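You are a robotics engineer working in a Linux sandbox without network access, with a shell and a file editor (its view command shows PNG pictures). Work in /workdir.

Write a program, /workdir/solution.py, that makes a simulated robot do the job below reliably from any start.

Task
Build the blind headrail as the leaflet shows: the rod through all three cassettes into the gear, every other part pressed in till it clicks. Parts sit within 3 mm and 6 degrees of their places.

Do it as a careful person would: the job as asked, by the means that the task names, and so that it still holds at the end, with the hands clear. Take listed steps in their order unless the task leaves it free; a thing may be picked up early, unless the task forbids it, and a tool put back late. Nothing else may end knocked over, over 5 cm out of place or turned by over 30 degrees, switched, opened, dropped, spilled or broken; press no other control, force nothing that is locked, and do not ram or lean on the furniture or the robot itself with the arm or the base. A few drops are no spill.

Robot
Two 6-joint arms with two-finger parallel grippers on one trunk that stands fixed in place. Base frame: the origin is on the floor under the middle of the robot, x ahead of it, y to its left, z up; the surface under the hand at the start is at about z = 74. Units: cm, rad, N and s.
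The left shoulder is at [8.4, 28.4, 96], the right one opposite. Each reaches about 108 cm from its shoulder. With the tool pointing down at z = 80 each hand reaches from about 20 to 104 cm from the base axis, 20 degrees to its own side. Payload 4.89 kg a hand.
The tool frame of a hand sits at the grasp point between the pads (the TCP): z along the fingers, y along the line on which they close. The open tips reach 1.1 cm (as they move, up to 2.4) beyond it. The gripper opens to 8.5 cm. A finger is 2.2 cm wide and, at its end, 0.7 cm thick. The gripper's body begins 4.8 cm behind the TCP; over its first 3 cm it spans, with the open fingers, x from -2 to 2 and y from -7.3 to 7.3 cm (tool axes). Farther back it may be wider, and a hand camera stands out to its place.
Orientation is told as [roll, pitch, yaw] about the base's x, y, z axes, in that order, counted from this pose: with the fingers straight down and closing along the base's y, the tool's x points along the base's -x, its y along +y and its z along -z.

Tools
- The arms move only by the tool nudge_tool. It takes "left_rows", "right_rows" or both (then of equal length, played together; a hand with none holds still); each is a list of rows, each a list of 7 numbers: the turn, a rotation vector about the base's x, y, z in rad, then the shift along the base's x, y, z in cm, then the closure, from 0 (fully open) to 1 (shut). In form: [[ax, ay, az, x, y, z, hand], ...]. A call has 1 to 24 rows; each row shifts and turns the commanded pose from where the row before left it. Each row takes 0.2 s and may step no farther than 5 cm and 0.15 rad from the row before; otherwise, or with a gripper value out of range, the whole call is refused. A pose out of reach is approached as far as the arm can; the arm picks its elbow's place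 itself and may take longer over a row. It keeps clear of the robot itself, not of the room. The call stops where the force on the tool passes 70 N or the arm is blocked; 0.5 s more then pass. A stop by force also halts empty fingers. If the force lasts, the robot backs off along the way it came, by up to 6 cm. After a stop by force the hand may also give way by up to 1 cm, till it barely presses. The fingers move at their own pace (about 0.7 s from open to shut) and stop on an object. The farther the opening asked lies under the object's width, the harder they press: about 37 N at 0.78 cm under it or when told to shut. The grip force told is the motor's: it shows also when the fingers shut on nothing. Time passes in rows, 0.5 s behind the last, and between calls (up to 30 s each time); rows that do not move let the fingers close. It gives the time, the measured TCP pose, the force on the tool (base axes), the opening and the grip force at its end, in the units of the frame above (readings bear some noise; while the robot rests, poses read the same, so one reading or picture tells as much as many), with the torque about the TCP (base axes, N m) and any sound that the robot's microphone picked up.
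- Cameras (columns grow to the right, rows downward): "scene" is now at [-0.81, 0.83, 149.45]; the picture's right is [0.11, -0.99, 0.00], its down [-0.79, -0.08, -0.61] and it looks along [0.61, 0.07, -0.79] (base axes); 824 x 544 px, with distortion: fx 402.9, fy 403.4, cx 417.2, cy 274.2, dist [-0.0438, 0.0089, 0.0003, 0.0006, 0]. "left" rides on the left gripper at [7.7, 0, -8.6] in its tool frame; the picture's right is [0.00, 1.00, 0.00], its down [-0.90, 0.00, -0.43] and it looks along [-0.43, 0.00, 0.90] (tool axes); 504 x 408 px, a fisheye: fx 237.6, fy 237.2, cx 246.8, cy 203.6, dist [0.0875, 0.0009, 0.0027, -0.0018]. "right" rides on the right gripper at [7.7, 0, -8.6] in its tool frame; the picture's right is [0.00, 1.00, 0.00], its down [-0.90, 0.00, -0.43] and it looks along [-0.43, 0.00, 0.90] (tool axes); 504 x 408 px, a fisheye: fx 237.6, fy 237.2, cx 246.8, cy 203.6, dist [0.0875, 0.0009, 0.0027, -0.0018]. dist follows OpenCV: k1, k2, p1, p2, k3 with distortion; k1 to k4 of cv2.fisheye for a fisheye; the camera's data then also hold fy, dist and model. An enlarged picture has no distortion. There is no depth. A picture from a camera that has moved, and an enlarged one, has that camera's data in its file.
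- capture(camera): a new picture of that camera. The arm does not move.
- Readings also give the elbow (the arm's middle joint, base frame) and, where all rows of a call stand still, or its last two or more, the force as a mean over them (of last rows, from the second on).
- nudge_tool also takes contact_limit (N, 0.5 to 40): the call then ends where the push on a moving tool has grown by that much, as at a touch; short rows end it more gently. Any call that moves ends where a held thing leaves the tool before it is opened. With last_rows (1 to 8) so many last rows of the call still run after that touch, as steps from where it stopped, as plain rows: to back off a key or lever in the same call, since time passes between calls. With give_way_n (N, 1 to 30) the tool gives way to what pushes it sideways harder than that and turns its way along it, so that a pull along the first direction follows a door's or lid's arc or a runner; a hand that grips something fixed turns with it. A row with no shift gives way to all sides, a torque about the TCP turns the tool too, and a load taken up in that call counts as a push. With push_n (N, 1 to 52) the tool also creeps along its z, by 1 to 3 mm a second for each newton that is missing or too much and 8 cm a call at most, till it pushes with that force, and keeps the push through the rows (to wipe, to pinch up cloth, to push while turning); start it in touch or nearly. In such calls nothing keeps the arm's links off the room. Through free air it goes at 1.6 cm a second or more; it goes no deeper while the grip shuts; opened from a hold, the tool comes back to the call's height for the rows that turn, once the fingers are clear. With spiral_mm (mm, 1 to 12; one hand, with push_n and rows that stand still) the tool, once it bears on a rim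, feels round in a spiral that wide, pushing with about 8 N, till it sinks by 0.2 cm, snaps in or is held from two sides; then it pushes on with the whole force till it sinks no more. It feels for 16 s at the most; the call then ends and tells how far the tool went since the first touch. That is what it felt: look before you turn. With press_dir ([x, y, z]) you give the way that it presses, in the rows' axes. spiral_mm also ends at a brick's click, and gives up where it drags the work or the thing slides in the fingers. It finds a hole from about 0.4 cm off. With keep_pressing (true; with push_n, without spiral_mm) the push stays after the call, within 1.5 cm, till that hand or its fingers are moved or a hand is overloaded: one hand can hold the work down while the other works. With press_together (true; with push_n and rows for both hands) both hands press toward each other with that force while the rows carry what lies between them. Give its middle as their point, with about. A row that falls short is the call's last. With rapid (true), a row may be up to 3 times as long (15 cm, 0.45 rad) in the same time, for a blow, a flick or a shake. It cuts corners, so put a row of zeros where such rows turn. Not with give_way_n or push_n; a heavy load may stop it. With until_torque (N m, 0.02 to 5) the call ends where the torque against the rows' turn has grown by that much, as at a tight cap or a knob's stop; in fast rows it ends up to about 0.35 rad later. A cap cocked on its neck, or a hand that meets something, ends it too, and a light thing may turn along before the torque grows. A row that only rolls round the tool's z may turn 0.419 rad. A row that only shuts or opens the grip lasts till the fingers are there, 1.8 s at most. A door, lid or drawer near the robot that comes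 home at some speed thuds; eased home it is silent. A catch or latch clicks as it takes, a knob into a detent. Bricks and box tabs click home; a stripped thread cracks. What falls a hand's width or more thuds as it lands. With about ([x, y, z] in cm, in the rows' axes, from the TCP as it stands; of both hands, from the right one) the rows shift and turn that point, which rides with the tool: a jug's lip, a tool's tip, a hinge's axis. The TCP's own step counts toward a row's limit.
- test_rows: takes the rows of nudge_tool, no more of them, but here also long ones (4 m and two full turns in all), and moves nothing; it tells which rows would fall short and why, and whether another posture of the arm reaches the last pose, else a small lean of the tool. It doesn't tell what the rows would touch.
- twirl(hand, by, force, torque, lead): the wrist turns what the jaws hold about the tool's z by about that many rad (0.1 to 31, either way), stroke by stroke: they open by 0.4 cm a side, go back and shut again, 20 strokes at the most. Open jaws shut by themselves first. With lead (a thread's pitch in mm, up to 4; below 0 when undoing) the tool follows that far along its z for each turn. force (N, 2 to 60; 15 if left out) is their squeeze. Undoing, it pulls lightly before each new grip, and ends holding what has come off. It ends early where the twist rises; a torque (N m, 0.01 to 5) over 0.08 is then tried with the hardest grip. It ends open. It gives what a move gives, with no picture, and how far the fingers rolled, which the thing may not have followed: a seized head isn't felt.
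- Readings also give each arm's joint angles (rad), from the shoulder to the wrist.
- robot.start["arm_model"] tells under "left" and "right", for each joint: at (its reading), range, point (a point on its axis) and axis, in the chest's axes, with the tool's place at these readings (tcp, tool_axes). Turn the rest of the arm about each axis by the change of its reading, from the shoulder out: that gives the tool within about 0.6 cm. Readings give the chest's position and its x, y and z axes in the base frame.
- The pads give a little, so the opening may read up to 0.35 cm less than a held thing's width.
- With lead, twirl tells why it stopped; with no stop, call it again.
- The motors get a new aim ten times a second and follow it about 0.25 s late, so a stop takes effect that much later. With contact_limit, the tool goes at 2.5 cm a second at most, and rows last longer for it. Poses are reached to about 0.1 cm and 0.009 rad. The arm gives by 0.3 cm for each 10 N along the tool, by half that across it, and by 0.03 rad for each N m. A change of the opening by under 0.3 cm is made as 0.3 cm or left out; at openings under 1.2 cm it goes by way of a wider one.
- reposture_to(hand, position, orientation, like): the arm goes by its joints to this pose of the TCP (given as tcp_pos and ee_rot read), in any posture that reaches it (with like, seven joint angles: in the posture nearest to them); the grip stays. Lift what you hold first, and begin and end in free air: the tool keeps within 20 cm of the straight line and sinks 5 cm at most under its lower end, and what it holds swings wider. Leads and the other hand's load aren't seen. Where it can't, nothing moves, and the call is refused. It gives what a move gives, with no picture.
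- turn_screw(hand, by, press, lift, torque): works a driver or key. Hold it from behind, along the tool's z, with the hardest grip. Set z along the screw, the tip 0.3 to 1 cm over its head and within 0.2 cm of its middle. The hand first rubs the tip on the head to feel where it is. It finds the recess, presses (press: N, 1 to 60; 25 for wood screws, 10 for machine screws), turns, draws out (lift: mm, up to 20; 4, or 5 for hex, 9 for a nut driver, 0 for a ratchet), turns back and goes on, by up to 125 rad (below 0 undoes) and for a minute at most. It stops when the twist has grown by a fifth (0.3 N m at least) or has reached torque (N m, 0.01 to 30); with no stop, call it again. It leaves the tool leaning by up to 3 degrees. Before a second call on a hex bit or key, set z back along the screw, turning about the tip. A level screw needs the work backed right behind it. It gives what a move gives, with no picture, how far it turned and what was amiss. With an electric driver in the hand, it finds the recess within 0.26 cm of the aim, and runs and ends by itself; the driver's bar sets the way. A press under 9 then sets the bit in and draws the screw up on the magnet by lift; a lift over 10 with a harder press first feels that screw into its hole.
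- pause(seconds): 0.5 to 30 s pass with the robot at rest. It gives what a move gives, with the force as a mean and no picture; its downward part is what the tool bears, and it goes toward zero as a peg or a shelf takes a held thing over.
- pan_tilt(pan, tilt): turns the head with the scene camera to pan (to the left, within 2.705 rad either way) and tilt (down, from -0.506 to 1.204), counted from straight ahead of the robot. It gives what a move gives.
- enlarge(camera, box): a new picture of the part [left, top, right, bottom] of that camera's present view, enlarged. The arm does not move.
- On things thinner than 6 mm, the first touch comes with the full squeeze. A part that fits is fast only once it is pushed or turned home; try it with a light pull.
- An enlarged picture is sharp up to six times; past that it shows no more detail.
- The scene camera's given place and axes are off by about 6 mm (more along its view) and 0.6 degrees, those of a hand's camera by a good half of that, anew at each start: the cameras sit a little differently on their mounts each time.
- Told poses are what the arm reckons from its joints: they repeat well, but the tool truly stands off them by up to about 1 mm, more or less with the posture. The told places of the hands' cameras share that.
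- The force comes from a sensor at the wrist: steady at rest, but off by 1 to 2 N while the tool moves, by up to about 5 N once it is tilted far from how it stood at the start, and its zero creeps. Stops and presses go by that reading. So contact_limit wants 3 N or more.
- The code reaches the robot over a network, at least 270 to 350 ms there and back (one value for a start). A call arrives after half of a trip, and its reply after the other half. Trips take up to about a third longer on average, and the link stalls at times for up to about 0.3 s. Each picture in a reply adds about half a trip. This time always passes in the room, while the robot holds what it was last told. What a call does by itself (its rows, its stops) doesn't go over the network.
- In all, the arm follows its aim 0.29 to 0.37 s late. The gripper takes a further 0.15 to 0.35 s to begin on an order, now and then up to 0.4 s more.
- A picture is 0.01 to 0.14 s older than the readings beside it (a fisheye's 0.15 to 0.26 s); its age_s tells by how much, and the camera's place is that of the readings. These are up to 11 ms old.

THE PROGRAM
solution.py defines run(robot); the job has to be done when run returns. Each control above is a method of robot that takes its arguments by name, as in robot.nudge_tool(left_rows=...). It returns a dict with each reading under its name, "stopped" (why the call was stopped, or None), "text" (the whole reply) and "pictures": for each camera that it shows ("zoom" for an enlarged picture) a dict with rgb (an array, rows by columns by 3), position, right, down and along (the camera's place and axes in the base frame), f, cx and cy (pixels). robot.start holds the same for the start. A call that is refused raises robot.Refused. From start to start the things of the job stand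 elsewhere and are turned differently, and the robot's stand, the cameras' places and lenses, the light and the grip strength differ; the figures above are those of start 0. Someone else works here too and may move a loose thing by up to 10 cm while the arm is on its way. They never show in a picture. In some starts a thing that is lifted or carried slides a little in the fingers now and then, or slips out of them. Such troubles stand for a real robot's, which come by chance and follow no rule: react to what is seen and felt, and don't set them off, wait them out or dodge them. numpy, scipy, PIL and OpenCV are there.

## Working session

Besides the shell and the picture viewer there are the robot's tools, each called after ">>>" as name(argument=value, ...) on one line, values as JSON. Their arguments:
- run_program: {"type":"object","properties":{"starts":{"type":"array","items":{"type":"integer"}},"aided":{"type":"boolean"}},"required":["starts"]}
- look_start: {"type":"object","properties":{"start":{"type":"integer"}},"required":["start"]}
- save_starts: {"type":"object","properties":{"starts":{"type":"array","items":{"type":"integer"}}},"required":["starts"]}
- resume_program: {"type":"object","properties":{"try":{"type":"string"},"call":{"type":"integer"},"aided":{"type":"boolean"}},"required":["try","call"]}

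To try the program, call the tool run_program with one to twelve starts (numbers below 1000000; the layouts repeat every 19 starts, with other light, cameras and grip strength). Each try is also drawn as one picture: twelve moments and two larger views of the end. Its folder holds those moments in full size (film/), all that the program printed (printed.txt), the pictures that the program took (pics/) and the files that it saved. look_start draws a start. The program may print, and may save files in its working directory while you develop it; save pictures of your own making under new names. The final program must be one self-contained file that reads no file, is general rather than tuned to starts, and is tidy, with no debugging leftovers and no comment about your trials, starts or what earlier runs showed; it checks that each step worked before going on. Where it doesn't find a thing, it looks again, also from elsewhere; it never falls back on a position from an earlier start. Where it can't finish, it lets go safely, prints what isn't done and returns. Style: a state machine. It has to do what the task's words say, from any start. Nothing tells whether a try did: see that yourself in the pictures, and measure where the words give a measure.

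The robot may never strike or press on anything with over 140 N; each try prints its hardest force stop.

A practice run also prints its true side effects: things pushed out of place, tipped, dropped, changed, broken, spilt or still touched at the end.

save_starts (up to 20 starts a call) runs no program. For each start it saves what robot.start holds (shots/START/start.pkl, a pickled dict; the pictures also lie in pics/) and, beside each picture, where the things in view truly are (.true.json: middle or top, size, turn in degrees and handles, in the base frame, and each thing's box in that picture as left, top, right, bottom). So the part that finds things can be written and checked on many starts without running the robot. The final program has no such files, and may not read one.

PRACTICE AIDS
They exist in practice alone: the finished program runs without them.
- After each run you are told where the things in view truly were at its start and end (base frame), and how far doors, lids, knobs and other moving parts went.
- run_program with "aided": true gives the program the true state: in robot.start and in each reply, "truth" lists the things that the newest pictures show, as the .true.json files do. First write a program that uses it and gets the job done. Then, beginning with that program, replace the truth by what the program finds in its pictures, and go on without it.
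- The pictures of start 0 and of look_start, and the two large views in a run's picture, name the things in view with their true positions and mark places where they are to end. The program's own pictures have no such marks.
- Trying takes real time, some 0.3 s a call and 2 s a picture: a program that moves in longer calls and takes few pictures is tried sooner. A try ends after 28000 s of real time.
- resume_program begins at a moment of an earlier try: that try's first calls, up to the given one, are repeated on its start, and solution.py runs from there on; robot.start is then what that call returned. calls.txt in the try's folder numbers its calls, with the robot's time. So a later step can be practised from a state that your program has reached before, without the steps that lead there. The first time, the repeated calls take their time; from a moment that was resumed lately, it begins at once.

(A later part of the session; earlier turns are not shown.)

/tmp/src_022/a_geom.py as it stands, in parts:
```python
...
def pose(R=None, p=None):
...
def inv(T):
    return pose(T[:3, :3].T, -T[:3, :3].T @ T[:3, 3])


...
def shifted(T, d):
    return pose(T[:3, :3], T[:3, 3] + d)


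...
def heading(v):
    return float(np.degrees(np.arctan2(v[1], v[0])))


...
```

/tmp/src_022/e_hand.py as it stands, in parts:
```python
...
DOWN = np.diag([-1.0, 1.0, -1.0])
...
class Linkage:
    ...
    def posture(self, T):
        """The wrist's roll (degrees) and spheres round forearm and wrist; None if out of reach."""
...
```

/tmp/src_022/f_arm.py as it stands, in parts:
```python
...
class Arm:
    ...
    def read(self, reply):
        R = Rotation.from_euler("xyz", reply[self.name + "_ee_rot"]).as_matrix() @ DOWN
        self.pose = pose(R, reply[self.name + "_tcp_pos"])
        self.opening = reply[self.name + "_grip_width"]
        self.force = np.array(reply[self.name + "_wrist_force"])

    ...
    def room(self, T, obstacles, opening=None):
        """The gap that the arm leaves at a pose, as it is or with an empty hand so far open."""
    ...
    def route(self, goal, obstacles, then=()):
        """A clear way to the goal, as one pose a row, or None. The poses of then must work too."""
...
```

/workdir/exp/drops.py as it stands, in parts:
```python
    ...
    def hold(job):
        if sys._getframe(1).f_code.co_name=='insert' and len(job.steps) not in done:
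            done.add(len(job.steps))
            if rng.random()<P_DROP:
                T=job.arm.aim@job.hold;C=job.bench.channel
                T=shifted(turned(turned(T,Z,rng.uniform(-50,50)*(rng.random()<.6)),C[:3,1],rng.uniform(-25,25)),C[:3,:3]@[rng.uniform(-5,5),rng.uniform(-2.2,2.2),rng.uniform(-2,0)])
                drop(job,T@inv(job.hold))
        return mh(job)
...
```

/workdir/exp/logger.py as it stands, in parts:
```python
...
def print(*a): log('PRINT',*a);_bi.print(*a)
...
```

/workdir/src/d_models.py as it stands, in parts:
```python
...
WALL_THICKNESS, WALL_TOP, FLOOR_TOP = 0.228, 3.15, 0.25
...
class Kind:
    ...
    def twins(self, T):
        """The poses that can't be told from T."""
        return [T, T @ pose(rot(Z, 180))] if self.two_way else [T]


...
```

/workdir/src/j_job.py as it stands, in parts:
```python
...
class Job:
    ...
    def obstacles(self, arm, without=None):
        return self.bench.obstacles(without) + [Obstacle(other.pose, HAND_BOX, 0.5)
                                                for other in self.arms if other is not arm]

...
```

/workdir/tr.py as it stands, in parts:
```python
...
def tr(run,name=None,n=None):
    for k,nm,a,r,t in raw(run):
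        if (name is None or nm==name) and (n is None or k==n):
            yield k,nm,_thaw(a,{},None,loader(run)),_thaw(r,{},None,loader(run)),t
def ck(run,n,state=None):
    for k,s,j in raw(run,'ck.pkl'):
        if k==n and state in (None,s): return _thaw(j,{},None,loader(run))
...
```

```bash
cd /workdir; cat > /tmp/t21.py <<'E'
exec(open('/workdir/tr.py').read())
job=ck('024_start107',283,'INSERT');b=job.bench;arm=job.arm;kind=job.part.kind
print(arm.name,np.round(arm.aim[:3],2).tolist(),'hold',np.round(job.hold[:3],2).tolist())
seat,inward=job.seat();seat=max(kind.twins(seat),key=lambda T: inward*(T@inv(job.hold))[0,0]);rim=WALL_TOP+kind.half[2]-kind.seat_height
for S in kind.twins(seat):
  for h in (rim+3.3,0):
    T=b.channel@shifted(S,(0,0,h))@inv(job.hold);p=arm.linkage.posture(T)
    print(np.round(T[:3,3],1),heading(-T[:3,0]),'roll',None if p is None else p[0],'room',arm.room(T,b.obstacles()))
print('start roll',arm.linkage.posture(arm.aim)[0],arm.linkage.roll_limit,arm.room(arm.aim,job.obstacles(arm)))
goal=b.channel@shifted(seat,(0,0,rim+3.3))@inv(job.hold)
arm.accepts=lambda p:print('asked') or True
print(arm.route(goal,job.obstacles(arm)) is not None)
print([(a.name,np.round(a.pose[:3,3],1)) for a in job.arms],b.unclear,np.round(b.leaflet[:3,3],1))
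E
python3 /tmp/t21.py; grep '^   \[' runs/024_start107/out.txt | sed -n '/\[280\]/,/\[286\]/p' | cut -c1-200
```

```text
right [[1.0, 0.0, -0.0, 85.35], [0.0, -1.0, -0.0, -4.96], [-0.0, 0.0, -1.0, 82.55]] hold [[1.0, 0.0, 0.0, 0.0], [-0.0, -1.0, -0.0, 0.0], [-0.0, -0.0, -1.0, 3.43]]
[66.4 24.4 86.9] 90.13730350172067 roll None room -inf
[66.4 24.4 80.7] 90.13730350172067 roll -51.00774383304807 room -0.3500000000000142
[66.4 24.4 86.9] -89.86269649827935 roll None room -inf
[66.4 24.4 80.7] -89.86269649827935 roll 128.99225616695196 room -0.3500000000000142
start roll -163.99378442019272 172.00021824019274 2.30166132573781
False
[('left', array([ 41.9,  46.9, 104. ])), ('right', array([85.3, -5. , 82.5]))] [] [95.9  3.5 74. ]
   [280] t=550.3 r 6 6 [85.29, -5.01, 83.05] [-0.005, -0.002, -3.136] F [0.2, 0.0, 0.6] w 4.61 g 0.0  
   [281] t=553.2 r 10 6 [85.31, -5.01, 79.55] [-0.005, -0.002, -3.136] F [0.0, 0.0, 0.1] w 4.61 g 0.0  
   [282] t=555.1 r 3  [85.31, -5.01, 79.56] [-0.005, -0.002, -3.136] F [-0.1, -0.2, 0.3] w 2.81 g 31.8  
   [283] t=557.0 r 5  [85.3, -5.02, 82.52] [-0.005, -0.002, -3.136] F [0.2, 0.0, -0.4] w 2.81 g 31.2  
   [284] t=558.5 r 3  [85.29, -5.02, 82.5] [-0.005, -0.002, -3.136] F [0.2, -0.1, -0.5] w 2.81 g 31.9  
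   [285] t=561.0 r 8  [85.34, -5.01, 87.83] [-0.005, -0.002, -3.136] F [0.2, -0.1, -0.1] w 2.81 g 31.6  
   [287] t=562.7 r 2  [85.36, -4.99, 86.02] [-0.005, -0.002, -3.136] F [0.0, 0.0, 0.3] w 2.81 g 31.6  
   [288] t=568.4 r 24 3 [85.26, -4.97, 79.94] [-0.005, -0.002, -3.136] F [-0.1, 0.0, 0.0] w 2.81 g 31.9  
   [289] t=570.0 r 10 3 [85.3, -4.97, 79.55] [-0.005, -0.002, -3.136] F [-0.2, -0.1, 1.2] w 2.81 g 31.6 CONTACT 
   [290] t=571.9 r 3  [85.3, -4.97, 79.55] [-0.005, -0.002, -3.136] F [0.1, 0.0, 0.4] w 4.0 g 0.1  
   [291] t=574.2 r 7  [85.3, -4.96, 85.53] [-0.005, -0.002, -3.136] F [0.2, 0.1, -0.1] w 4.0 g 0.0  
   [293] t=580.4 r 24  [45.23, -43.82, 102.58] [-0.002, -0.003, 0.244] F [0.4, 0.2, 0.1] w 4.0 g 0.0  
   [294] t=581.9 r 3  [41.89, -47.05, 103.97] [0.002, 0.002, 0.007] F [0.2, -0.1, 0.1] w 4.0 g 0.0  
   [295] enlarge scene 
   [296] enlarge scene 
   [297] enlarge scene 
   [298] enlarge scene 
   [299] enlarge scene 
   [300] enlarge scene 
   [301] enlarge scene 
   [303] t=593.1 r 20  [82.52, -2.64, 84.38] [-0.007, -0.349, -0.766] F [0.6, -0.4, 0.5] w 4.0 g 0.1  
   [304] enlarge right 
   [306] t=598.1 r 15  [82.95, -7.44, 84.15] [-0.004, -0.349, 0.792] F [0.1, -0.1, 0.5] w 4.0 g 0.1  
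   [307] enlarge right 
   [309] t=604.9 r 21  [85.41, -4.98, 85.55] [-0.003, -0.002, -3.131] F [0.0, -0.2, -0.1] w 4.0 g 0.1  
   [310] t=606.8 r 3  [85.4, -4.98, 85.53] [-0.003, -0.002, -3.131] F [-0.1, -0.4, 0.0] w 4.61 g 0.1  
   [311] enlarge right 
   [312] t=609.4 r 6 6 [85.34, -4.97, 83.09] [-0.003, -0.002, -3.131] F [0.1, -0.3, 0.5] w 4.61 g 0.1  
   [313] t=612.3 r 10 6 [85.33, -4.98, 79.61] [-0.003, -0.002, -3.131] F [0.4, 0.2, 0.6] w 4.61 g 0.0  
   [314] t=614.5 r 3  [85.33, -4.98, 79.63] [-0.003, -0.002, -3.131] F [0.4, 0.1, 0.6] w 2.84 g 32.0  
   [315] t=616.4 r 5  [85.33, -4.95, 82.64] [-0.003, -0.002, -3.131] F [0.4, -0.1, 0.0] w 2.84 g 32.2  
   [316] t=617.9 r 3  [85.33, -4.96, 82.62] [-0.003, -0.002, -3.131] F [0.3, -0.3, -0.1] w 2.84 g 32.5  
   [317] t=620.4 r 8  [85.32, -4.94, 87.9] [-0.003, -0.002, -3.131] F [0.1, 0.0, -0.5] w 2.84 g 32.2  
   [319] t=622.0 r 2  [85.32, -4.94, 86.08] [-0.003, -0.002, -3.131] F [0.2, 0.0, 0.1] w 2.84 g 31.6  
   [320] t=627.7 r 24 3 [85.33, -4.91, 80.02] [-0.003, -0.002, -3.131] F [-0.1, -0.2, 0.1] w 2.84 g 31.7  
   [321] t=629.4 r 10 3 [85.34, -4.91, 79.65] [-0.003, -0.002, -3.131] F [0.0, -0.1, 1.1] w 2.84 g 31.7 CONTACT 
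   [322] t=631.3 r 3  [85.33, -4.91, 79.65] [-0.003, -0.002, -3.131] F [0.1, -0.1, 0.7] w 4.0 g 0.1  
   [323] t=633.8 r 8  [85.34, -4.91, 85.61] [-0.003, -0.002, -3.131] F [-0.1, -0.1, 0.0] w 4.0 g 0.0  
   [325] t=639.9 r 24  [45.22, -43.82, 102.64] [0.002, -0.002, 0.239] F [0.3, 0.3, 0.2] w 4.0 g 0.1  
   [326] t=641.4 r 3  [41.92, -47.03, 104.03] [0.002, -0.003, 0.004] F [0.5, 0.1, 0.1] w 4.0 g 0.1  
   [327] enlarge scene 
   [328] enlarge scene 
   [329] enlarge scene 
   [330] enlarge scene 
   [331] enlarge scene 
   [332] enlarge scene 
   [333] enlarge scene 
   [335] t=652.8 r 20  [82.5, -2.61, 84.48] [-0.005, -0.351, -0.772] F [1.0, -0.4, 0.6] w 4.0 g 0.1  
   [336] enlarge right 
   [338] t=657.9 r 15  [82.97, -7.38, 84.11] [-0.002, -0.354, 0.792] F [0.4, 0.0, 0.3] w 4.0 g 0.1  
   [339] enlarge right 
   [341] t=662.0 r 8  [85.26, -4.89, 85.52] [-0.002, -0.004, 0.014] F [-0.1, -0.2, 0.4] w 4.0 g 0.0  
   [342] t=663.9 r 3  [85.37, -4.91, 85.52] [-0.002, -0.004, 0.005] F [0.2, 0.2, 0.2] w 4.61 g 0.1  
   [343] enlarge right 
   [344] t=666.5 r 6 6 [85.39, -4.98, 83.07] [-0.002, -0.004, 0.005] F [0.3, -0.2, 0.8] w 4.61 g 0.1  
   [345] t=669.4 r 10 6 [85.35, -4.95, 79.56] [-0.002, -0.004, 0.005] F [0.4, -0.1, 1.0] w 4.61 g 0.1  
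   [346] t=671.5 r 3  [85.35, -4.96, 79.57] [-0.002, -0.004, 0.005] F [0.2, -0.1, 0.8] w 2.81 g 31.8  
   [347] t=673.5 r 5  [85.35, -4.95, 82.54] [-0.002, -0.004, 0.005] F [0.1, -0.1, -0.3] w 2.81 g 31.6  
   [348] t=675.0 r 3  [85.34, -4.95, 82.53] [-0.002, -0.004, 0.005] F [-0.2, -0.1, -0.1] w 2.81 g 31.5  
   [349] t=677.5 r 8  [85.34, -4.98, 87.88] [-0.002, -0.004, 0.005] F [0.2, 0.2, 0.0] w 2.81 g 31.7  
   [351] t=679.1 r 2  [85.4, -4.98, 85.98] [-0.002, -0.004, 0.005] F [0.1, -0.1, 0.3] w 2.81 g 32.0  
   [352] t=684.8 r 24 3 [85.38, -4.95, 80.25] [-0.002, -0.004, 0.005] F [0.2, -0.4, 0.4] w 2.81 g 32.2  
   [353] t=686.7 r 10 3 [85.42, -4.93, 79.57] [-0.002, -0.004, 0.005] F [0.1, 0.0, 1.1] w 2.81 g 32.1 CONTACT 
   [354] t=688.6 r 3  [85.41, -4.93, 79.57] [-0.002, -0.004, 0.005] F [0.1, -0.1, 0.6] w 4.0 g 0.0  
   [355] t=691.0 r 7  [85.33, -4.9, 85.53] [-0.002, -0.004, 0.005] F [-0.1, -0.1, 0.2] w 4.0 g 0.0  
   [357] t=696.2 r 20  [42.01, -46.93, 103.96] [-0.003, -0.005, -0.004] F [0.3, -0.1, 0.3] w 4.0 g 0.0  
   [358] enlarge scene 
   [359] enlarge scene 
   [360] enlarge scene 
   [361] enlarge scene 
   [362] enlarge scene 
   [363] enlarge scene 
   [364] enlarge scene 
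   [366] t=707.3 r 20  [82.66, -2.49, 84.38] [-0.002, -0.351, -0.777] F [0.6, -0.3, 0.3] w 4.0 g 0.2  
   [367] enlarge right 
   [369] t=712.3 r 15  [83.14, -7.38, 83.98] [-0.002, -0.354, 0.796] F [0.4, -0.1, 0.4] w 4.0 g 0.1  
   [370] enlarge right 
   [372] t=718.8 r 21  [85.49, -4.98, 85.77] [0.0, 0.0, -3.131] F [0.2, -0.4, 0.4] w 4.0 g 0.1  
   [373] t=720.5 r 3  [85.5, -4.99, 85.78] [-0.002, 0.0, -3.133] F [0.1, -0.2, 0.6] w 4.61 g 0.1  
   [374] enlarge right 
   [375] t=723.1 r 6 6 [85.49, -4.99, 83.37] [0.0, 0.0, -3.133] F [-0.1, -0.3, 0.7] w 4.61 g 0.1  
   [376] t=726.0 r 10 6 [85.51, -4.97, 79.85] [0.0, 0.0, -3.133] F [0.1, 0.0, 0.8] w 4.61 g 0.1  
   [377] t=728.2 r 3  [85.51, -4.96, 79.87] [-0.002, 0.0, -3.133] F [0.1, -0.1, 1.1] w 2.81 g 32.1  
   [378] t=730.1 r 5  [85.53, -4.97, 82.83] [-0.002, 0.0, -3.133] F [0.3, -0.2, -0.3] w 2.81 g 32.0  
   [379] t=731.6 r 3  [85.53, -4.96, 82.82] [-0.002, 0.0, -3.133] F [0.4, -0.5, -0.3] w 2.81 g 31.5  
   [380] t=734.1 r 8  [85.45, -4.95, 87.97] [-0.002, 0.0, -3.133] F [0.0, -0.1, -0.4] w 2.81 g 31.5  
   [382] t=735.7 r 2  [85.45, -4.96, 86.38] [-0.002, 0.0, -3.133] F [0.1, -0.2, 0.6] w 2.81 g 31.3  
   [383] t=741.4 r 24 3 [85.47, -4.92, 80.37] [-0.002, 0.0, -3.133] F [0.3, -0.1, 0.6] w 2.81 g 31.8  
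   [384] t=743.2 r 10 3 [85.47, -4.92, 79.86] [-0.002, 0.0, -3.133] F [0.2, -0.6, 1.0] w 2.81 g 31.7 CONTACT 
   [385] t=745.1 r 3  [85.47, -4.92, 79.86] [-0.002, 0.0, -3.133] F [0.1, -0.6, 0.8] w 4.0 g 0.0  
   [386] t=747.4 r 7  [85.44, -4.92, 85.88] [-0.002, 0.0, -3.133] F [0.0, -0.6, 0.0] w 4.0 g 0.0  
   [388] t=753.4 r 24  [45.34, -43.85, 102.63] [-0.002, -0.012, 0.241] F [0.1, -0.2, 0.5] w 4.0 g 0.1  
   [389] t=754.9 r 3  [42.04, -47.04, 104.02] [0.0, -0.002, -0.002] F [0.6, -0.3, 0.5] w 4.0 g 0.1  
   [390] enlarge scene 
   [391] enlarge scene 
   [392] enlarge scene 
   [393] enlarge scene 
   [394] enlarge scene 
   [395] enlarge scene 
   [396] enlarge scene 
   [398] t=765.7 r 20  [82.69, -2.64, 84.41] [0.0, -0.356, -0.77] F [1.0, -0.5, 0.4] w 4.0 g 0.0  
   [399] enlarge right 
   [401] t=770.6 r 15  [83.14, -7.39, 84.24] [-0.005, -0.356, 0.8] F [-0.1, -0.7, 0.3] w 4.0 g 0.0  
   [402] enlarge right 
   [404] t=774.5 r 8  [85.38, -4.88, 85.84] [0.0, -0.005, 0.007] F [-0.1, -0.4, -0.2] w 4.0 g 0.0  
   [405] t=776.4 r 3  [85.38, -4.88, 85.83] [0.0, -0.005, 0.009] F [0.0, -0.4, 0.0] w 4.61 g 0.0  
   [406] enlarge right 
   [407] t=779.2 r 7 6 [85.46, -4.98, 83.3] [0.0, -0.005, 0.009] F [0.0, -0.4, 0.5] w 4.61 g 0.0  
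   [408] t=782.1 r 10 6 [85.44, -4.98, 79.8] [0.0, -0.005, 0.009] F [0.1, -0.2, 0.6] w 4.61 g 0.1  
   [409] t=784.2 r 3  [85.43, -4.98, 79.81] [0.0, -0.005, 0.009] F [0.0, -0.7, 0.6] w 2.81 g 32.0  
   [410] t=786.2 r 5  [85.43, -4.96, 82.78] [0.0, -0.005, 0.009] F [0.0, -0.4, 0.0] w 2.81 g 31.9  
   [411] t=787.7 r 3  [85.42, -4.96, 82.76] [0.0, -0.005, 0.009] F [0.0, -0.4, -0.1] w 2.81 g 31.7  
   [412] t=790.2 r 8  [85.46, -4.99, 87.87] [0.0, -0.005, 0.009] F [0.4, -0.3, -0.1] w 2.81 g 31.8  
   [414] t=791.8 r 2  [85.46, -4.96, 86.28] [0.0, -0.005, 0.009] F [0.1, -0.5, 0.5] w 2.81 g 32.1  
   [415] t=796.4 r 24 3 [85.47, -4.97, 81.35] [0.0, -0.005, 0.009] F [0.6, 0.0, 0.5] w 1.93 g 0.0 stopped in row 20 (right hand): the held thing left the tool; the commanded pose is now the measured o
   [416] t=798.3 r 3  [85.48, -4.96, 81.35] [0.0, -0.005, 0.009] F [0.5, -0.3, 0.8] w 3.11 g 0.0  
   [417] t=800.8 r 8  [85.45, -4.96, 87.39] [0.0, -0.005, 0.009] F [0.4, -0.4, 0.2] w 3.11 g 0.0  
   [419] t=805.9 r 19  [42.02, -46.89, 104.05] [0.003, -0.002, 0.001] F [0.4, -0.1, 0.4] w 3.11 g 0.1  
   [420] enlarge scene 
   [421] enlarge scene 
   [422] enlarge scene 
   [423] enlarge scene 
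   [424] enlarge scene 
   [425] enlarge scene 
   [426] enlarge scene 
   [428] t=816.5 r 19  [81.11, -2.8, 84.88] [0.005, -0.347, -0.719] F [1.2, -0.6, 0.8] w 3.11 g 0.0  
   [429] enlarge right 
   [431] t=821.6 r 15  [82.13, -7.66, 84.15] [-0.004, -0.347, 0.857] F [0.6, -0.6, 0.6] w 3.11 g 0.1  
   [432] enlarge right 
   [434] t=828.4 r 21  [84.29, -5.24, 85.56] [0.003, 0.002, -3.077] F [0.6, -0.4, 0.5] w 3.11 g 0.0  
   [435] t=830.3 r 3  [84.29, -5.24, 85.55] [0.003, 0.002, -3.077] F [0.5, -0.4, 0.5] w 3.8 g 0.0  
   [436] enlarge right 
   [437] t=832.9 r 6 6 [84.32, -5.26, 83.07] [0.003, 0.002, -3.077] F [0.4, -0.4, 0.9] w 3.8 g 0.1  
   [438] t=835.8 r 10 6 [84.21, -5.24, 79.59] [0.003, 0.002, -3.077] F [0.4, -0.5, 0.9] w 3.8 g 0.0  
   [439] t=837.9 r 3  [84.21, -5.24, 79.61] [0.003, 0.002, -3.077] F [0.3, -0.5, 1.0] w 2.81 g 31.8  
   [440] t=839.8 r 5  [84.23, -5.25, 82.52] [0.003, 0.002, -3.077] F [0.4, -0.4, -0.2] w 2.81 g 31.7  
   [441] t=841.4 r 3  [84.24, -5.25, 82.52] [0.003, 0.002, -3.077] F [0.4, -0.4, -0.1] w 2.81 g 31.9  
   [442] t=843.9 r 8  [84.16, -5.22, 87.85] [0.003, 0.002, -3.077] F [0.2, -0.5, -0.1] w 2.81 g 32.0  
   [444] t=845.5 r 2  [84.16, -5.21, 86.04] [0.003, 0.002, -3.077] F [0.3, -0.5, 0.5] w 2.81 g 31.7  
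   [445] t=851.2 r 24 3 [84.18, -5.27, 80.01] [0.003, 0.002, -3.077] F [0.3, -0.6, 0.4] w 2.81 g 32.4  
   [446] t=852.9 r 10 3 [84.16, -5.25, 79.61] [0.003, 0.002, -3.077] F [0.4, -0.7, 0.9] w 2.81 g 31.5 CONTACT 
   [447] t=854.8 r 3  [84.16, -5.25, 79.61] [0.003, 0.002, -3.077] F [0.3, -0.7, 1.0] w 4.0 g 0.0  
   [448] t=857.1 r 7  [84.19, -5.25, 85.6] [0.003, 0.002, -3.077] F [0.1, -0.7, 0.2] w 4.0 g 0.0  
   [450] t=863.1 r 24  [45.26, -43.88, 102.59] [0.0, -0.002, 0.248] F [0.5, -0.3, 0.5] w 4.0 g 0.1  
   [451] t=864.7 r 3  [42.09, -47.09, 104.05] [0.003, -0.004, -0.002] F [0.8, -0.3, 0.1] w 4.0 g 0.2  
   [452] enlarge scene 
   [453] enlarge scene 
   [454] enlarge scene 
   [455] enlarge scene 
   [456] enlarge scene 
   [457] enlarge scene 
   [458] enlarge scene 
   [460] t=875.2 r 19  [80.92, -2.99, 84.57] [0.0, -0.347, -0.714] F [1.4, -0.8, 0.5] w 4.0 g 0.1  
   [461] enlarge right 
   [463] t=880.4 r 15  [81.92, -7.92, 84.02] [0.001, -0.346, 0.853] F [0.1, -0.6, 0.4] w 4.0 g 0.1  
   [464] enlarge right 
   [466] t=884.7 r 8  [84.08, -5.31, 85.52] [0.005, -0.002, 0.073] F [0.3, -0.7, 0.3] w 4.0 g 0.1  
   [467] t=886.2 r 3  [84.08, -5.31, 85.51] [-0.003, -0.002, 0.065] F [0.3, -0.6, 0.1] w 3.73 g 0.1  
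   [468] enlarge right 
   [469] t=888.8 r 6 6 [84.25, -5.31, 82.99] [-0.003, -0.002, 0.065] F [0.2, -0.4, 0.6] w 3.73 g 0.0  
   [470] t=891.7 r 10 6 [84.29, -5.3, 79.55] [-0.003, -0.002, 0.065] F [0.6, -0.4, 0.7] w 3.73 g 0.1  
   [471] t=893.6 r 3  [84.28, -5.32, 79.52] [0.005, -0.002, 0.065] F [0.2, -0.6, 0.5] w 2.81 g 31.5  
   [472] t=895.6 r 5  [84.28, -5.32, 82.46] [0.005, -0.002, 0.065] F [0.3, -0.4, -0.2] w 2.81 g 31.8  
   [473] t=897.1 r 3  [84.29, -5.31, 82.46] [0.005, -0.002, 0.065] F [0.1, -0.3, -0.3] w 2.81 g 31.8  
   [474] t=899.6 r 8  [84.28, -5.3, 87.85] [0.005, -0.002, 0.065] F [0.5, -0.1, -0.4] w 2.81 g 31.5  
   [476] t=901.2 r 2  [84.3, -5.26, 86.08] [0.005, -0.002, 0.065] F [0.3, -0.6, 0.1] w 2.81 g 31.9  
   [477] t=906.9 r 24 3 [84.24, -5.33, 80.06] [0.005, -0.002, 0.065] F [0.2, -0.6, -0.2] w 2.81 g 31.3  
   [478] t=908.7 r 10 3 [84.24, -5.33, 79.43] [0.005, -0.002, 0.065] F [0.4, -0.4, 1.0] w 2.81 g 31.5 CONTACT 
   [479] t=910.6 r 3  [84.23, -5.33, 79.43] [0.005, -0.002, 0.065] F [0.4, -0.4, 0.1] w 4.0 g 0.1  
   [480] t=912.9 r 7  [84.23, -5.32, 85.44] [0.005, -0.002, 0.065] F [0.1, -0.4, -0.1] w 4.0 g 0.1  
   [482] t=918.0 r 19  [41.96, -47.05, 103.95] [0.0, 0.002, 0.005] F [0.6, -0.2, 0.3] w 4.0 g 0.0  
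   [483] enlarge scene 
   [484] enlarge scene 
   [485] enlarge scene 
   [486] enlarge scene 
   [487] enlarge scene 
   [488] enlarge scene 
   [489] enlarge scene 
   [491] t=928.8 r 19  [80.98, -2.99, 84.66] [0.002, -0.351, -0.717] F [1.1, -0.7, 0.2] w 4.0 g 0.1  
   [492] enlarge right 
   [494] t=934.0 r 15  [81.98, -7.88, 84.19] [-0.002, -0.351, 0.85] F [0.2, -0.7, 0.1] w 4.0 g 0.1  
   [495] enlarge right 
   [497] t=938.4 r 8  [84.17, -5.34, 83.49] [-0.002, -0.002, 1.639] F [0.0, -0.8, 0.1] w 4.0 g 0.0  
   [498] t=940.3 r 3  [84.18, -5.35, 83.5] [-0.002, -0.002, 1.639] F [0.3, -1.0, 0.0] w 7.0 g 0.0  
   [499] enlarge right 
   [500] t=942.9 r 6 6 [84.28, -5.34, 81.1] [-0.002, -0.002, 1.639] F [0.1, -0.6, 0.1] w 7.0 g 0.0  
   [501] t=945.8 r 10 6 [84.33, -5.32, 77.62] [-0.002, -0.002, 1.639] F [0.0, -0.6, 0.4] w 7.0 g 0.0  
   [502] t=948.5 r 3  [84.33, -5.33, 77.64] [-0.002, -0.002, 1.639] F [-0.2, -0.5, 0.3] w 5.2 g 39.2  
   [503] t=950.5 r 5  [84.26, -5.34, 80.6] [-0.002, -0.002, 1.639] F [0.3, -0.8, -0.3] w 5.2 g 38.9  
   [505] t=954.8 r 15  [85.43, -4.93, 80.59] [0.002, 0.002, 0.005] F [0.1, -0.3, -0.4] w 5.2 g 38.5  
   [506] t=956.0 r 2  [85.33, -4.92, 79.62] [0.002, 0.002, -0.003] F [0.0, -0.5, 0.2] w 5.2 g 38.7  
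   [507] enlarge right 
   [508] t=958.6 r 5 5 [85.35, -4.92, 78.04] [0.002, 0.002, -0.003] F [0.2, -0.2, 0.4] w 5.2 g 39.1  
   [509] t=961.2 r 13 3 [85.35, -4.91, 77.63] [0.002, 0.002, -0.003] F [0.3, -0.3, 0.9] w 5.2 g 38.9 CONTACT 
< truncated lines 203-363 >
...] w 7.04 g 0.0  
   [694] t=1266.5 r 3  [85.33, -4.91, 77.6] [0.002, 0.002, -0.003] F [0.1, 0.0, 1.2] w 5.2 g 31.2  
   [695] t=1268.4 r 5  [85.34, -4.94, 80.55] [0.002, 0.002, -0.003] F [0.2, -0.3, 0.0] w 5.2 g 31.4  
   [697] t=1270.1 r 2  [85.34, -4.94, 80.54] [0.002, 0.002, -0.003] F [0.2, -0.3, -0.2] w 5.2 g 31.7  
   [698] t=1271.4 r 2  [85.32, -4.91, 79.59] [0.002, 0.002, -0.003] F [0.3, -0.4, 0.5] w 5.2 g 31.8  
   [699] enlarge right 
   [700] t=1273.9 r 5 5 [85.36, -4.91, 78.0] [0.002, 0.002, -0.003] F [0.2, -0.2, 0.5] w 5.2 g 31.4  
   [701] t=1276.8 r 13 3 [85.34, -4.88, 77.58] [0.002, 0.002, -0.003] F [0.1, -0.2, 0.6] w 5.2 g 31.9 CONTACT 
   [702] t=1278.7 r 3  [85.34, -4.88, 77.58] [0.002, 0.002, -0.003] F [0.1, -0.1, 0.7] w 6.64 g 0.0  
   [703] t=1281.2 r 8  [85.37, -4.88, 83.63] [0.002, 0.002, -0.003] F [-0.1, 0.0, 0.1] w 6.64 g 0.0  
   [705] t=1283.2 r 2  [85.26, -4.99, 83.6] [0.002, 0.002, -0.003] F [0.0, 0.0, 0.3] w 6.64 g 0.1  
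   [706] t=1285.1 r 3  [85.25, -4.98, 83.61] [0.002, 0.002, -0.003] F [0.1, 0.0, 0.2] w 7.04 g 0.1  
   [707] enlarge right 
   [708] t=1288.0 r 7 6 [85.25, -4.96, 81.09] [0.002, 0.002, -0.003] F [0.3, 0.1, 0.8] w 7.04 g 0.1  
   [709] t=1290.9 r 10 6 [85.29, -4.95, 77.56] [0.002, 0.002, -0.003] F [0.1, -0.3, 0.8] w 7.04 g 0.0  
   [710] t=1292.8 r 3  [85.29, -4.95, 77.57] [0.002, 0.002, -0.003] F [0.0, -0.3, 1.0] w 5.2 g 32.1  
   [711] t=1294.7 r 5  [85.28, -4.98, 80.52] [0.002, 0.002, -0.003] F [0.1, -0.1, -0.3] w 5.2 g 31.5  
   [713] t=1296.4 r 2  [85.28, -4.98, 80.52] [0.002, 0.002, -0.003] F [0.3, -0.2, -0.2] w 5.2 g 31.4  
   [714] t=1297.7 r 2  [85.29, -4.95, 79.58] [0.002, 0.002, -0.003] F [0.0, -0.2, 0.3] w 5.2 g 32.1  
   [715] enlarge right 
   [716] t=1300.3 r 5 5 [85.31, -4.86, 77.99] [0.002, 0.002, -0.003] F [0.2, 0.1, 0.4] w 5.2 g 31.6  
   [717] t=1302.9 r 13 3 [85.29, -4.85, 77.55] [0.002, 0.002, -0.003] F [0.1, 0.1, 0.9] w 5.2 g 31.9 CONTACT 
   [718] t=1304.8 r 3  [85.29, -4.85, 77.56] [0.002, 0.002, -0.003] F [0.1, -0.1, 0.6] w 6.64 g 0.1  
   [719] t=1307.3 r 8  [85.31, -4.81, 83.59] [0.002, 0.002, -0.003] F [-0.1, -0.4, 0.0] w 6.64 g 0.1  
   [721] t=1309.3 r 2  [85.32, -4.81, 83.6] [0.002, 0.002, -0.003] F [-0.3, -0.4, 0.0] w 6.64 g 0.0  
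   [722] t=1310.9 r 3  [85.29, -4.94, 83.59] [0.002, 0.002, -0.003] F [-0.2, -0.4, 0.3] w 7.04 g 0.1  
   [723] enlarge right 
   [724] t=1313.7 r 7 6 [85.32, -4.94, 81.05] [0.002, 0.002, -0.003] F [0.2, -0.5, 0.5] w 7.04 g 0.0  
   [725] t=1316.6 r 10 6 [85.33, -4.93, 77.53] [0.002, 0.002, -0.003] F [0.4, -0.4, 0.4] w 7.04 g 0.1  
   [726] t=1319.3 r 3  [85.33, -4.93, 77.55] [0.0, 0.002, -0.003] F [0.2, -0.7, 0.6] w 5.2 g 39.4  
   [727] t=1321.2 r 5  [85.31, -4.9, 80.57] [0.002, 0.002, -0.003] F [0.0, -0.2, -0.4] w 5.2 g 39.0  
   [729] t=1322.9 r 2  [85.31, -4.9, 80.58] [0.002, 0.002, -0.003] F [-0.1, -0.3, -0.4] w 5.2 g 39.3  
   [730] t=1324.2 r 2  [85.32, -5.02, 79.61] [0.002, 0.002, -0.003] F [0.0, -0.3, 0.1] w 5.2 g 39.7  
   [731] enlarge right 
   [732] t=1326.9 r 6 5 [85.32, -4.91, 77.9] [0.002, 0.002, -0.003] F [-0.1, -0.4, 0.2] w 5.2 g 39.4  
   [733] t=1329.5 r 12 3 [85.31, -4.88, 77.54] [0.0, 0.002, -0.003] F [0.2, -0.2, 1.2] w 5.2 g 39.4 CONTACT 
   [734] t=1331.8 r 3  [85.3, -4.88, 77.54] [0.0, 0.002, -0.003] F [0.1, -0.4, 0.8] w 6.61 g 0.0  
   [735] t=1334.3 r 8  [85.32, -4.88, 83.52] [0.0, 0.002, -0.003] F [0.1, -0.5, 0.2] w 6.61 g 0.1  
   [737] t=1336.3 r 2  [85.23, -4.9, 83.58] [0.0, 0.002, -0.003] F [0.0, -0.4, 0.2] w 6.61 g 0.1  
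   [738] t=1338.2 r 3  [85.23, -4.91, 83.58] [0.0, 0.002, -0.003] F [0.0, -0.5, 0.3] w 7.0 g 0.1  
   [739] enlarge right 
   [740] t=1341.1 r 7 6 [85.32, -4.94, 81.08] [0.0, 0.002, -0.003] F [-0.2, -0.1, 0.7] w 7.0 g 0.1  
   [741] t=1344.0 r 10 6 [85.33, -4.92, 77.58] [0.0, 0.002, -0.003] F [0.2, -0.4, 0.7] w 7.0 g 0.0  
   [742] t=1345.9 r 3  [85.34, -4.92, 77.6] [0.0, 0.002, -0.003] F [0.2, -0.6, 1.1] w 5.2 g 32.6  
   [743] t=1347.8 r 5  [85.32, -4.91, 80.53] [0.0, 0.002, -0.003] F [-0.1, -0.2, -0.3] w 5.2 g 32.4  
   [745] t=1349.5 r 2  [85.32, -4.91, 80.53] [0.0, 0.002, -0.003] F [-0.1, -0.2, -0.4] w 5.2 g 32.5  
   [746] t=1350.8 r 2  [85.31, -5.04, 79.57] [0.0, 0.002, -0.003] F [0.2, -0.1, 0.2] w 5.2 g 32.2  
   [747] enlarge right 
   [748] t=1353.4 r 5 5 [85.38, -4.82, 78.37] [0.0, 0.002, -0.003] F [0.1, -0.3, 0.1] w 5.2 g 32.5  
   [749] t=1356.1 r 13 3 [85.41, -4.82, 77.94] [0.0, 0.002, -0.003] F [0.2, -0.5, 1.3] w 5.2 g 31.9 CONTACT 
   [750] t=1358.0 r 3  [85.41, -4.82, 77.94] [0.0, 0.002, -0.003] F [0.0, -0.5, 0.7] w 6.64 g 0.0  
   [751] t=1360.5 r 8  [85.39, -4.88, 83.97] [0.0, 0.0, -0.003] F [-0.3, -0.5, -0.1] w 6.64 g 0.0  
   [753] t=1362.5 r 2  [85.4, -4.87, 83.61] [0.0, 0.002, -0.003] F [-0.4, -0.3, 0.5] w 6.64 g 0.0  
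   [754] t=1364.0 r 3  [85.4, -4.87, 83.62] [0.0, 0.002, -0.003] F [-0.4, -0.6, 0.5] w 7.04 g 0.0  
   [755] enlarge right 
   [756] t=1366.9 r 7 6 [85.3, -4.88, 81.09] [0.0, 0.002, -0.003] F [-0.3, -0.3, 0.6] w 7.04 g 0.0  
   [757] t=1369.8 r 10 6 [85.3, -4.85, 77.52] [0.0, 0.002, -0.003] F [0.0, -0.1, 0.7] w 7.04 g 0.0  
   [758] t=1372.3 r 3  [85.3, -4.86, 77.54] [0.0, 0.002, -0.003] F [-0.1, -0.3, 0.7] w 5.2 g 39.8  
   [759] t=1374.3 r 5  [85.28, -4.87, 80.57] [0.0, 0.002, -0.003] F [-0.1, -0.3, -0.3] w 5.2 g 39.3  
   [761] t=1375.9 r 2  [85.27, -4.96, 80.53] [0.0, 0.002, -0.005] F [-0.3, 0.0, -0.3] w 5.2 g 39.0  
   [762] t=1377.3 r 2  [85.29, -4.96, 79.63] [0.0, 0.002, -0.003] F [-0.2, -0.5, 0.0] w 5.2 g 39.7  
   [763] enlarge right 
   [764] t=1380.0 r 6 5 [85.28, -4.93, 77.91] [0.0, 0.002, -0.003] F [-0.2, -0.3, 0.4] w 5.2 g 39.2  
   [765] t=1382.6 r 12 3 [85.28, -4.93, 77.56] [0.002, 0.002, -0.005] F [-0.6, -0.8, 1.2] w 5.2 g 39.2 CONTACT 
   [766] t=1384.5 r 3  [85.28, -4.92, 77.56] [0.0, 0.002, -0.003] F [-0.2, -0.5, 0.6] w 6.61 g 0.0  
   [767] t=1387.0 r 8  [85.3, -4.91, 83.58] [0.0, 0.002, -0.003] F [-0.3, -0.2, -0.1] w 6.61 g 0.0  
   [769] t=1389.1 r 2  [85.3, -4.91, 83.58] [0.0, 0.002, -0.005] F [-0.2, -0.2, 0.1] w 6.61 g 0.2  
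   [770] t=1390.8 r 3  [85.28, -5.02, 83.58] [0.0, 0.002, -0.005] F [-0.1, -0.2, 0.2] w 7.04 g 0.0  
   [771] enlarge right 
   [772] t=1393.7 r 7 6 [85.34, -5.01, 81.06] [0.0, 0.002, -0.003] F [-0.7, -0.2, 0.3] w 7.0 g 0.2  
   [773] t=1396.6 r 10 6 [85.34, -5.0, 77.55] [0.0, 0.002, -0.005] F [-0.2, -0.3, 0.5] w 7.0 g 0.2  
   [774] t=1399.1 r 3  [85.34, -5.0, 77.57] [0.002, 0.002, -0.005] F [-0.2, -0.2, 0.6] w 5.2 g 32.1  
   [775] t=1401.0 r 5  [85.34, -4.97, 80.49] [0.0, 0.002, -0.005] F [0.0, -0.3, -0.3] w 5.2 g 32.2  
   [777] t=1402.7 r 2  [85.34, -4.98, 80.49] [0.0, 0.002, -0.005] F [0.0, -0.1, -0.2] w 5.2 g 32.3  
   [778] t=1404.0 r 2  [85.35, -4.96, 79.62] [0.0, 0.002, -0.003] F [-0.3, -0.3, 0.0] w 5.2 g 32.1  
   [779] enlarge right 
   [780] t=1406.7 r 6 5 [85.37, -4.86, 77.98] [0.0, 0.002, -0.005] F [-0.2, 0.0, 0.1] w 5.2 g 31.7  
   [781] t=1409.5 r 13 3 [85.35, -4.84, 77.58] [0.002, 0.002, -0.005] F [-0.1, -0.2, 0.9] w 5.2 g 32.5 CONTACT 
   [782] t=1411.5 r 3  [85.35, -4.84, 77.58] [0.002, 0.002, -0.005] F [-0.1, -0.3, 0.4] w 6.64 g 0.0  
   [783] t=1414.0 r 8  [85.34, -4.85, 83.59] [0.002, 0.002, -0.005] F [-0.1, -0.2, 0.0] w 6.64 g 0.0  
   [785] t=1416.0 r 2  [85.33, -4.94, 83.57] [0.002, 0.002, -0.005] F [-0.2, -0.2, -0.1] w 6.64 g 0.1  
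   [786] t=1417.9 r 3  [85.33, -4.93, 83.58] [0.002, 0.002, -0.005] F [0.0, -0.2, -0.1] w 7.04 g 0.0  
   [787] enlarge right 
   [788] t=1420.8 r 7 6 [85.34, -4.88, 81.06] [0.002, 0.002, -0.005] F [0.4, -0.5, 0.6] w 7.04 g 0.1  
   [789] t=1423.7 r 10 6 [85.35, -4.86, 77.56] [0.002, 0.002, -0.005] F [0.2, -0.3, 0.6] w 7.04 g 0.1  
   [790] t=1425.6 r 3  [85.35, -4.85, 77.57] [0.002, 0.002, -0.005] F [0.0, -0.1, 0.6] w 5.2 g 31.6  
   [791] t=1427.5 r 5  [85.34, -4.86, 80.54] [0.002, 0.002, -0.005] F [-0.1, -0.1, -0.4] w 5.2 g 32.0  
   [793] t=1429.2 r 2  [85.34, -4.95, 80.51] [0.002, 0.002, -0.005] F [-0.1, 0.1, -0.1] w 5.2 g 31.7  
   [794] t=1430.5 r 2  [85.24, -4.93, 79.58] [0.002, 0.002, -0.005] F [-0.4, -0.6, 0.3] w 5.2 g 32.3  
   [795] enlarge right 
   [796] t=1433.3 r 6 5 [85.3, -4.86, 78.0] [0.002, 0.002, -0.005] F [-0.3, -0.2, 0.1] w 5.2 g 32.2  
   [797] t=1435.9 r 13 3 [85.31, -4.85, 77.57] [0.002, 0.002, -0.005] F [-0.2, -0.3, 1.1] w 5.2 g 31.8 CONTACT 
   [798] t=1437.8 r 3  [85.31, -4.85, 77.57] [0.002, 0.002, -0.005] F [0.0, -0.4, 0.5] w 6.64 g 0.1  
   [799] t=1440.3 r 8  [85.29, -4.86, 83.64] [0.002, 0.002, -0.005] F [0.2, -0.6, 0.0] w 6.64 g 0.0  
   [801] t=1442.3 r 2  [85.29, -4.94, 83.61] [0.002, 0.002, -0.005] F [0.2, -0.3, 0.1] w 6.64 g 0.1  
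   [802] t=1444.2 r 3  [85.29, -4.93, 83.61] [0.002, 0.002, -0.005] F [0.1, -0.4, 0.0] w 7.04 g 0.0  
   [803] enlarge right 
   [804] t=1447.0 r 7 6 [85.31, -4.92, 81.06] [0.002, 0.002, -0.005] F [0.0, -0.1, 0.3] w 7.04 g 0.1  
   [805] t=1450.0 r 10 6 [85.31, -4.93, 77.52] [0.002, 0.002, -0.005] F [0.1, -0.4, 0.5] w 7.04 g 0.0  
   [806] t=1452.1 r 3  [85.31, -4.93, 77.55] [0.0, 0.002, -0.005] F [0.1, -0.4, 1.1] w 5.2 g 31.2  
   [807] t=1454.0 r 5  [85.3, -4.93, 80.49] [0.002, 0.002, -0.005] F [-0.1, -0.1, -0.8] w 5.2 g 31.9  
   [809] t=1455.7 r 2  [85.3, -4.92, 80.5] [0.002, 0.002, -0.005] F [0.1, -0.3, -0.7] w 5.2 g 32.3  
   [810] t=1457.0 r 2  [85.28, -5.01, 79.58] [0.002, 0.002, -0.005] F [-0.2, -0.3, 0.4] w 5.2 g 31.4  
   [811] enlarge right 
   [812] t=1459.7 r 6 5 [85.36, -4.86, 77.95] [0.002, 0.002, -0.005] F [-0.1, -0.3, 0.2] w 5.2 g 31.5  
   [813] t=1462.6 r 13 3 [85.36, -4.86, 77.53] [0.0, 0.002, -0.005] F [0.2, -0.2, 0.7] w 5.2 g 32.1 CONTACT 
   [814] t=1464.5 r 3  [85.36, -4.86, 77.53] [0.0, 0.002, -0.005] F [0.2, -0.2, 0.6] w 6.64 g 0.0  
   [815] t=1467.0 r 8  [85.36, -4.85, 83.55] [0.0, 0.002, -0.005] F [-0.3, 0.0, 0.0] w 6.64 g 0.0  
   [817] t=1469.0 r 2  [85.36, -4.96, 83.6] [0.0, 0.002, -0.005] F [-0.1, 0.1, -0.2] w 6.64 g 0.0  
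   [818] t=1470.7 r 3  [85.36, -4.96, 83.6] [0.0, 0.002, -0.005] F [-0.3, 0.2, 0.0] w 7.04 g 0.0  
   [819] enlarge right 
   [820] t=1473.5 r 7 6 [85.38, -4.88, 81.12] [0.0, 0.002, -0.005] F [-0.1, -0.2, 0.4] w 7.04 g 0.0  
   [821] t=1476.5 r 10 6 [85.38, -4.87, 77.6] [0.0, 0.002, -0.005] F [-0.2, -0.1, 0.8] w 7.04 g 0.0  
   [822] t=1478.4 r 3  [85.38, -4.87, 77.62] [0.0, 0.002, -0.005] F [-0.2, -0.3, 1.1] w 5.2 g 31.6  
   [823] t=1480.3 r 5  [85.35, -4.86, 80.58] [0.0, 0.002, -0.005] F [0.1, -0.2, -0.2] w 5.2 g 32.0  
   [825] t=1482.0 r 2  [85.35, -4.86, 80.57] [0.0, 0.002, -0.005] F [0.1, -0.3, -0.5] w 5.2 g 31.5  
   [826] t=1483.3 r 2  [85.37, -4.98, 79.58] [0.0, 0.002, -0.005] F [-0.2, -0.2, 0.3] w 5.2 g 31.7  
   [827] enlarge right 
   [828] t=1485.9 r 5 5 [85.36, -4.86, 78.0] [0.0, 0.002, -0.005] F [-0.1, -0.2, 0.2] w 5.2 g 31.5  
   [829] t=1488.7 r 13 3 [85.37, -4.84, 77.6] [0.0, 0.002, -0.005] F [0.1, -0.3, 1.0] w 5.2 g 32.4 CONTACT 
   [830] t=1490.6 r 3  [85.37, -4.84, 77.59] [0.0, 0.002, -0.005] F [0.1, -0.2, 0.5] w 6.64 g 0.1  
   [831] t=1493.1 r 8  [85.35, -4.83, 83.62] [0.0, 0.002, -0.005] F [0.2, -0.1, 0.3] w 6.64 g 0.1  
   [833] t=1495.2 r 2  [85.35, -4.83, 83.6] [0.0, 0.002, -0.005] F [0.3, -0.1, 0.1] w 6.64 g 0.1  
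   [834] t=1497.1 r 3  [85.35, -4.95, 83.61] [0.0, 0.002, -0.005] F [-0.2, -0.2, 0.2] w 7.04 g 0.1  
   [835] enlarge right 
   [836] t=1500.0 r 7 6 [85.35, -4.82, 81.08] [0.0, 0.002, -0.005] F [-0.2, -0.5, 0.8] w 7.04 g 0.2  
   [837] t=1502.9 r 10 6 [85.35, -4.8, 77.56] [0.0, 0.002, -0.005] F [0.1, -0.3, 0.7] w 7.04 g 0.0  
   [838] t=1505.0 r 3  [85.35, -4.8, 77.57] [0.0, 0.002, -0.005] F [0.0, -0.1, 0.9] w 5.2 g 31.7  
   [839] t=1506.9 r 5  [85.37, -4.8, 80.53] [0.0, 0.002, -0.005] F [0.3, -0.4, 0.2] w 5.2 g 32.0  
   [841] t=1508.6 r 2  [85.34, -4.9, 80.52] [0.0, 0.002, -0.005] F [0.0, -0.3, 0.2] w 5.2 g 31.9  
   [842] t=1509.9 r 2  [85.29, -4.91, 79.58] [0.0, 0.002, -0.005] F [0.1, -0.5, 0.2] w 5.2 g 31.8  
   [843] enlarge right 
   [844] t=1512.5 r 5 5 [85.3, -4.89, 77.99] [0.0, 0.002, -0.005] F [0.0, -0.1, 0.3] w 5.2 g 31.4  
   [845] t=1515.0 r 13 3 [85.32, -4.91, 77.58] [0.0, 0.002, -0.005] F [-0.2, 0.0, 0.8] w 5.2 g 31.3 CONTACT 
   [846] t=1516.9 r 3  [85.31, -4.91, 77.58] [0.0, 0.002, -0.005] F [-0.1, -0.1, 0.7] w 6.64 g 0.1  
   [847] t=1519.4 r 8  [85.34, -4.88, 83.53] [0.0, 0.002, -0.005] F [0.0, -0.2, 0.4] w 6.64 g 0.0  
   [849] t=1521.4 r 2  [85.32, -4.99, 83.54] [0.0, 0.002, -0.005] F [0.0, 0.2, 0.6] w 6.64 g 0.0  
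   [850] t=1523.4 r 3  [85.32, -4.99, 83.54] [0.0, 0.002, -0.005] F [-0.1, 0.1, 0.5] w 7.04 g 0.1  
   [851] enlarge right 
   [852] t=1526.0 r 6 6 [85.35, -4.95, 81.02] [0.0, 0.002, -0.005] F [-0.3, -0.1, 0.9] w 7.04 g 0.0  
   [853] t=1528.9 r 10 6 [85.36, -4.96, 77.58] [0.0, 0.002, -0.005] F [-0.2, -0.2, 0.5] w 7.04 g 0.1  
   [854] t=1531.0 r 3  [85.36, -4.96, 77.6] [0.002, 0.002, -0.005] F [0.1, -0.1, 0.8] w 5.2 g 31.6  
   [855] t=1532.9 r 5  [85.35, -4.96, 80.57] [0.0, 0.002, -0.005] F [-0.2, -0.1, -0.1] w 5.2 g 31.6  
   [857] t=1534.6 r 2  [85.35, -4.96, 80.56] [0.0, 0.002, -0.005] F [-0.2, -0.3, -0.3] w 5.2 g 32.1  
   [858] t=1535.9 r 2  [85.33, -4.96, 79.6] [0.0, 0.002, -0.005] F [-0.2, -0.1, 0.3] w 5.2 g 31.6  
   [859] enlarge right 
   [860] t=1538.5 r 5 5 [85.36, -4.81, 77.98] [0.0, 0.002, -0.005] F [-0.1, -0.2, 0.5] w 5.2 g 31.6  
   [861] t=1541.3 r 13 3 [85.36, -4.82, 77.58] [0.002, 0.002, -0.005] F [0.0, -0.4, 0.7] w 5.2 g 31.7 CONTACT 
   [862] t=1543.2 r 3  [85.36, -4.82, 77.58] [0.002, 0.002, -0.005] F [-0.2, -0.5, 0.7] w 6.64 g 0.0  
   [863] t=1545.7 r 8  [85.38, -4.81, 83.62] [0.002, 0.002, -0.005] F [-0.4, -0.2, 0.3] w 6.64 g 0.1  
   [865] t=1547.8 r 2  [85.38, -4.92, 83.6] [0.002, 0.002, -0.005] F [0.0, 0.0, 0.3] w 6.64 g 0.0  
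   [866] t=1549.5 r 3  [85.38, -4.91, 83.61] [0.002, 0.002, -0.005] F [-0.3, 0.0, 0.2] w 7.04 g 0.0  
   [867] enlarge right 
   [868] t=1552.3 r 7 6 [85.27, -4.83, 81.05] [0.002, 0.002, -0.005] F [0.0, -0.1, 0.4] w 7.04 g 0.0  
   [869] t=1555.3 r 10 6 [85.26, -4.81, 77.53] [0.002, 0.002, -0.005] F [-0.2, 0.0, 0.3] w 7.04 g 0.0  
   [870] t=1557.4 r 3  [85.26, -4.81, 77.56] [0.0, 0.002, -0.005] F [-0.1, -0.2, 0.8] w 5.2 g 31.7  
   [871] t=1559.3 r 5  [85.26, -4.82, 80.54] [0.002, 0.002, -0.005] F [0.1, 0.0, -0.4] w 5.2 g 31.4  
   [873] t=1561.0 r 2  [85.26, -4.9, 80.51] [0.002, 0.002, -0.005] F [0.1, -0.1, -0.1] w 5.2 g 32.2  
   [874] t=1562.3 r 2  [85.24, -4.91, 79.55] [0.002, 0.002, -0.005] F [0.0, -0.2, 0.4] w 5.2 g 31.9  
   [875] enlarge right 
   [876] t=1564.9 r 5 5 [85.31, -4.91, 78.0] [0.002, 0.002, -0.005] F [0.0, -0.2, 0.0] w 5.2 g 32.3  
   [877] t=1567.5 r 13 3 [85.31, -4.88, 77.56] [0.0, 0.002, -0.005] F [0.3, 0.0, 0.9] w 5.2 g 31.8 CONTACT 
   [878] t=1569.4 r 3  [85.31, -4.88, 77.56] [0.002, 0.002, -0.005] F [0.2, -0.2, 0.3] w 6.64 g 0.1  
   [879] t=1571.9 r 8  [85.3, -4.88, 83.58] [0.0, 0.002, -0.005] F [0.1, 0.0, -0.2] w 6.64 g 0.0  
   [881] t=1577.2 r 20  [42.04, -47.07, 104.06] [0.002, 0.002, -0.005] F [-0.1, 0.1, -0.1] w 6.64 g 0.1  
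```

```bash
cd /workdir
cat > /tmp/t21.py <<'E'
exec(open('/workdir/tr.py').read())
job=ck('024_start107',283,'INSERT');L=job.arm.linkage
print({k:np.round(v,1) for k,v in L.__dict__.items()})
for z in (80,84,87,92,100):
    print(z,[max([r for r in np.arange(40,110,.5) if L.posture(pose(DOWN,(L.base[0]+r*np.cos(a),L.base[1]+r*np.sin(a),z))) is not None]) for a in (0,.7)])
E
python3 /tmp/t21.py
```

```text
{'base': array([  6., -42.,  96.]), 'offset': np.float64(13.4), 'upper': np.float64(42.5), 'fore': np.float64(39.2), 'link': np.float64(10.0), 'tool': np.float64(24.2), 'roll_limit': np.float64(172.0)}
80 [np.float64(90.5), np.float64(90.5)]
84 [np.float64(90.0), np.float64(90.0)]
87 [np.float64(89.5), np.float64(89.5)]
92 [np.float64(88.5), np.float64(88.5)]
100 [np.float64(86.0), np.float64(86.0)]
```

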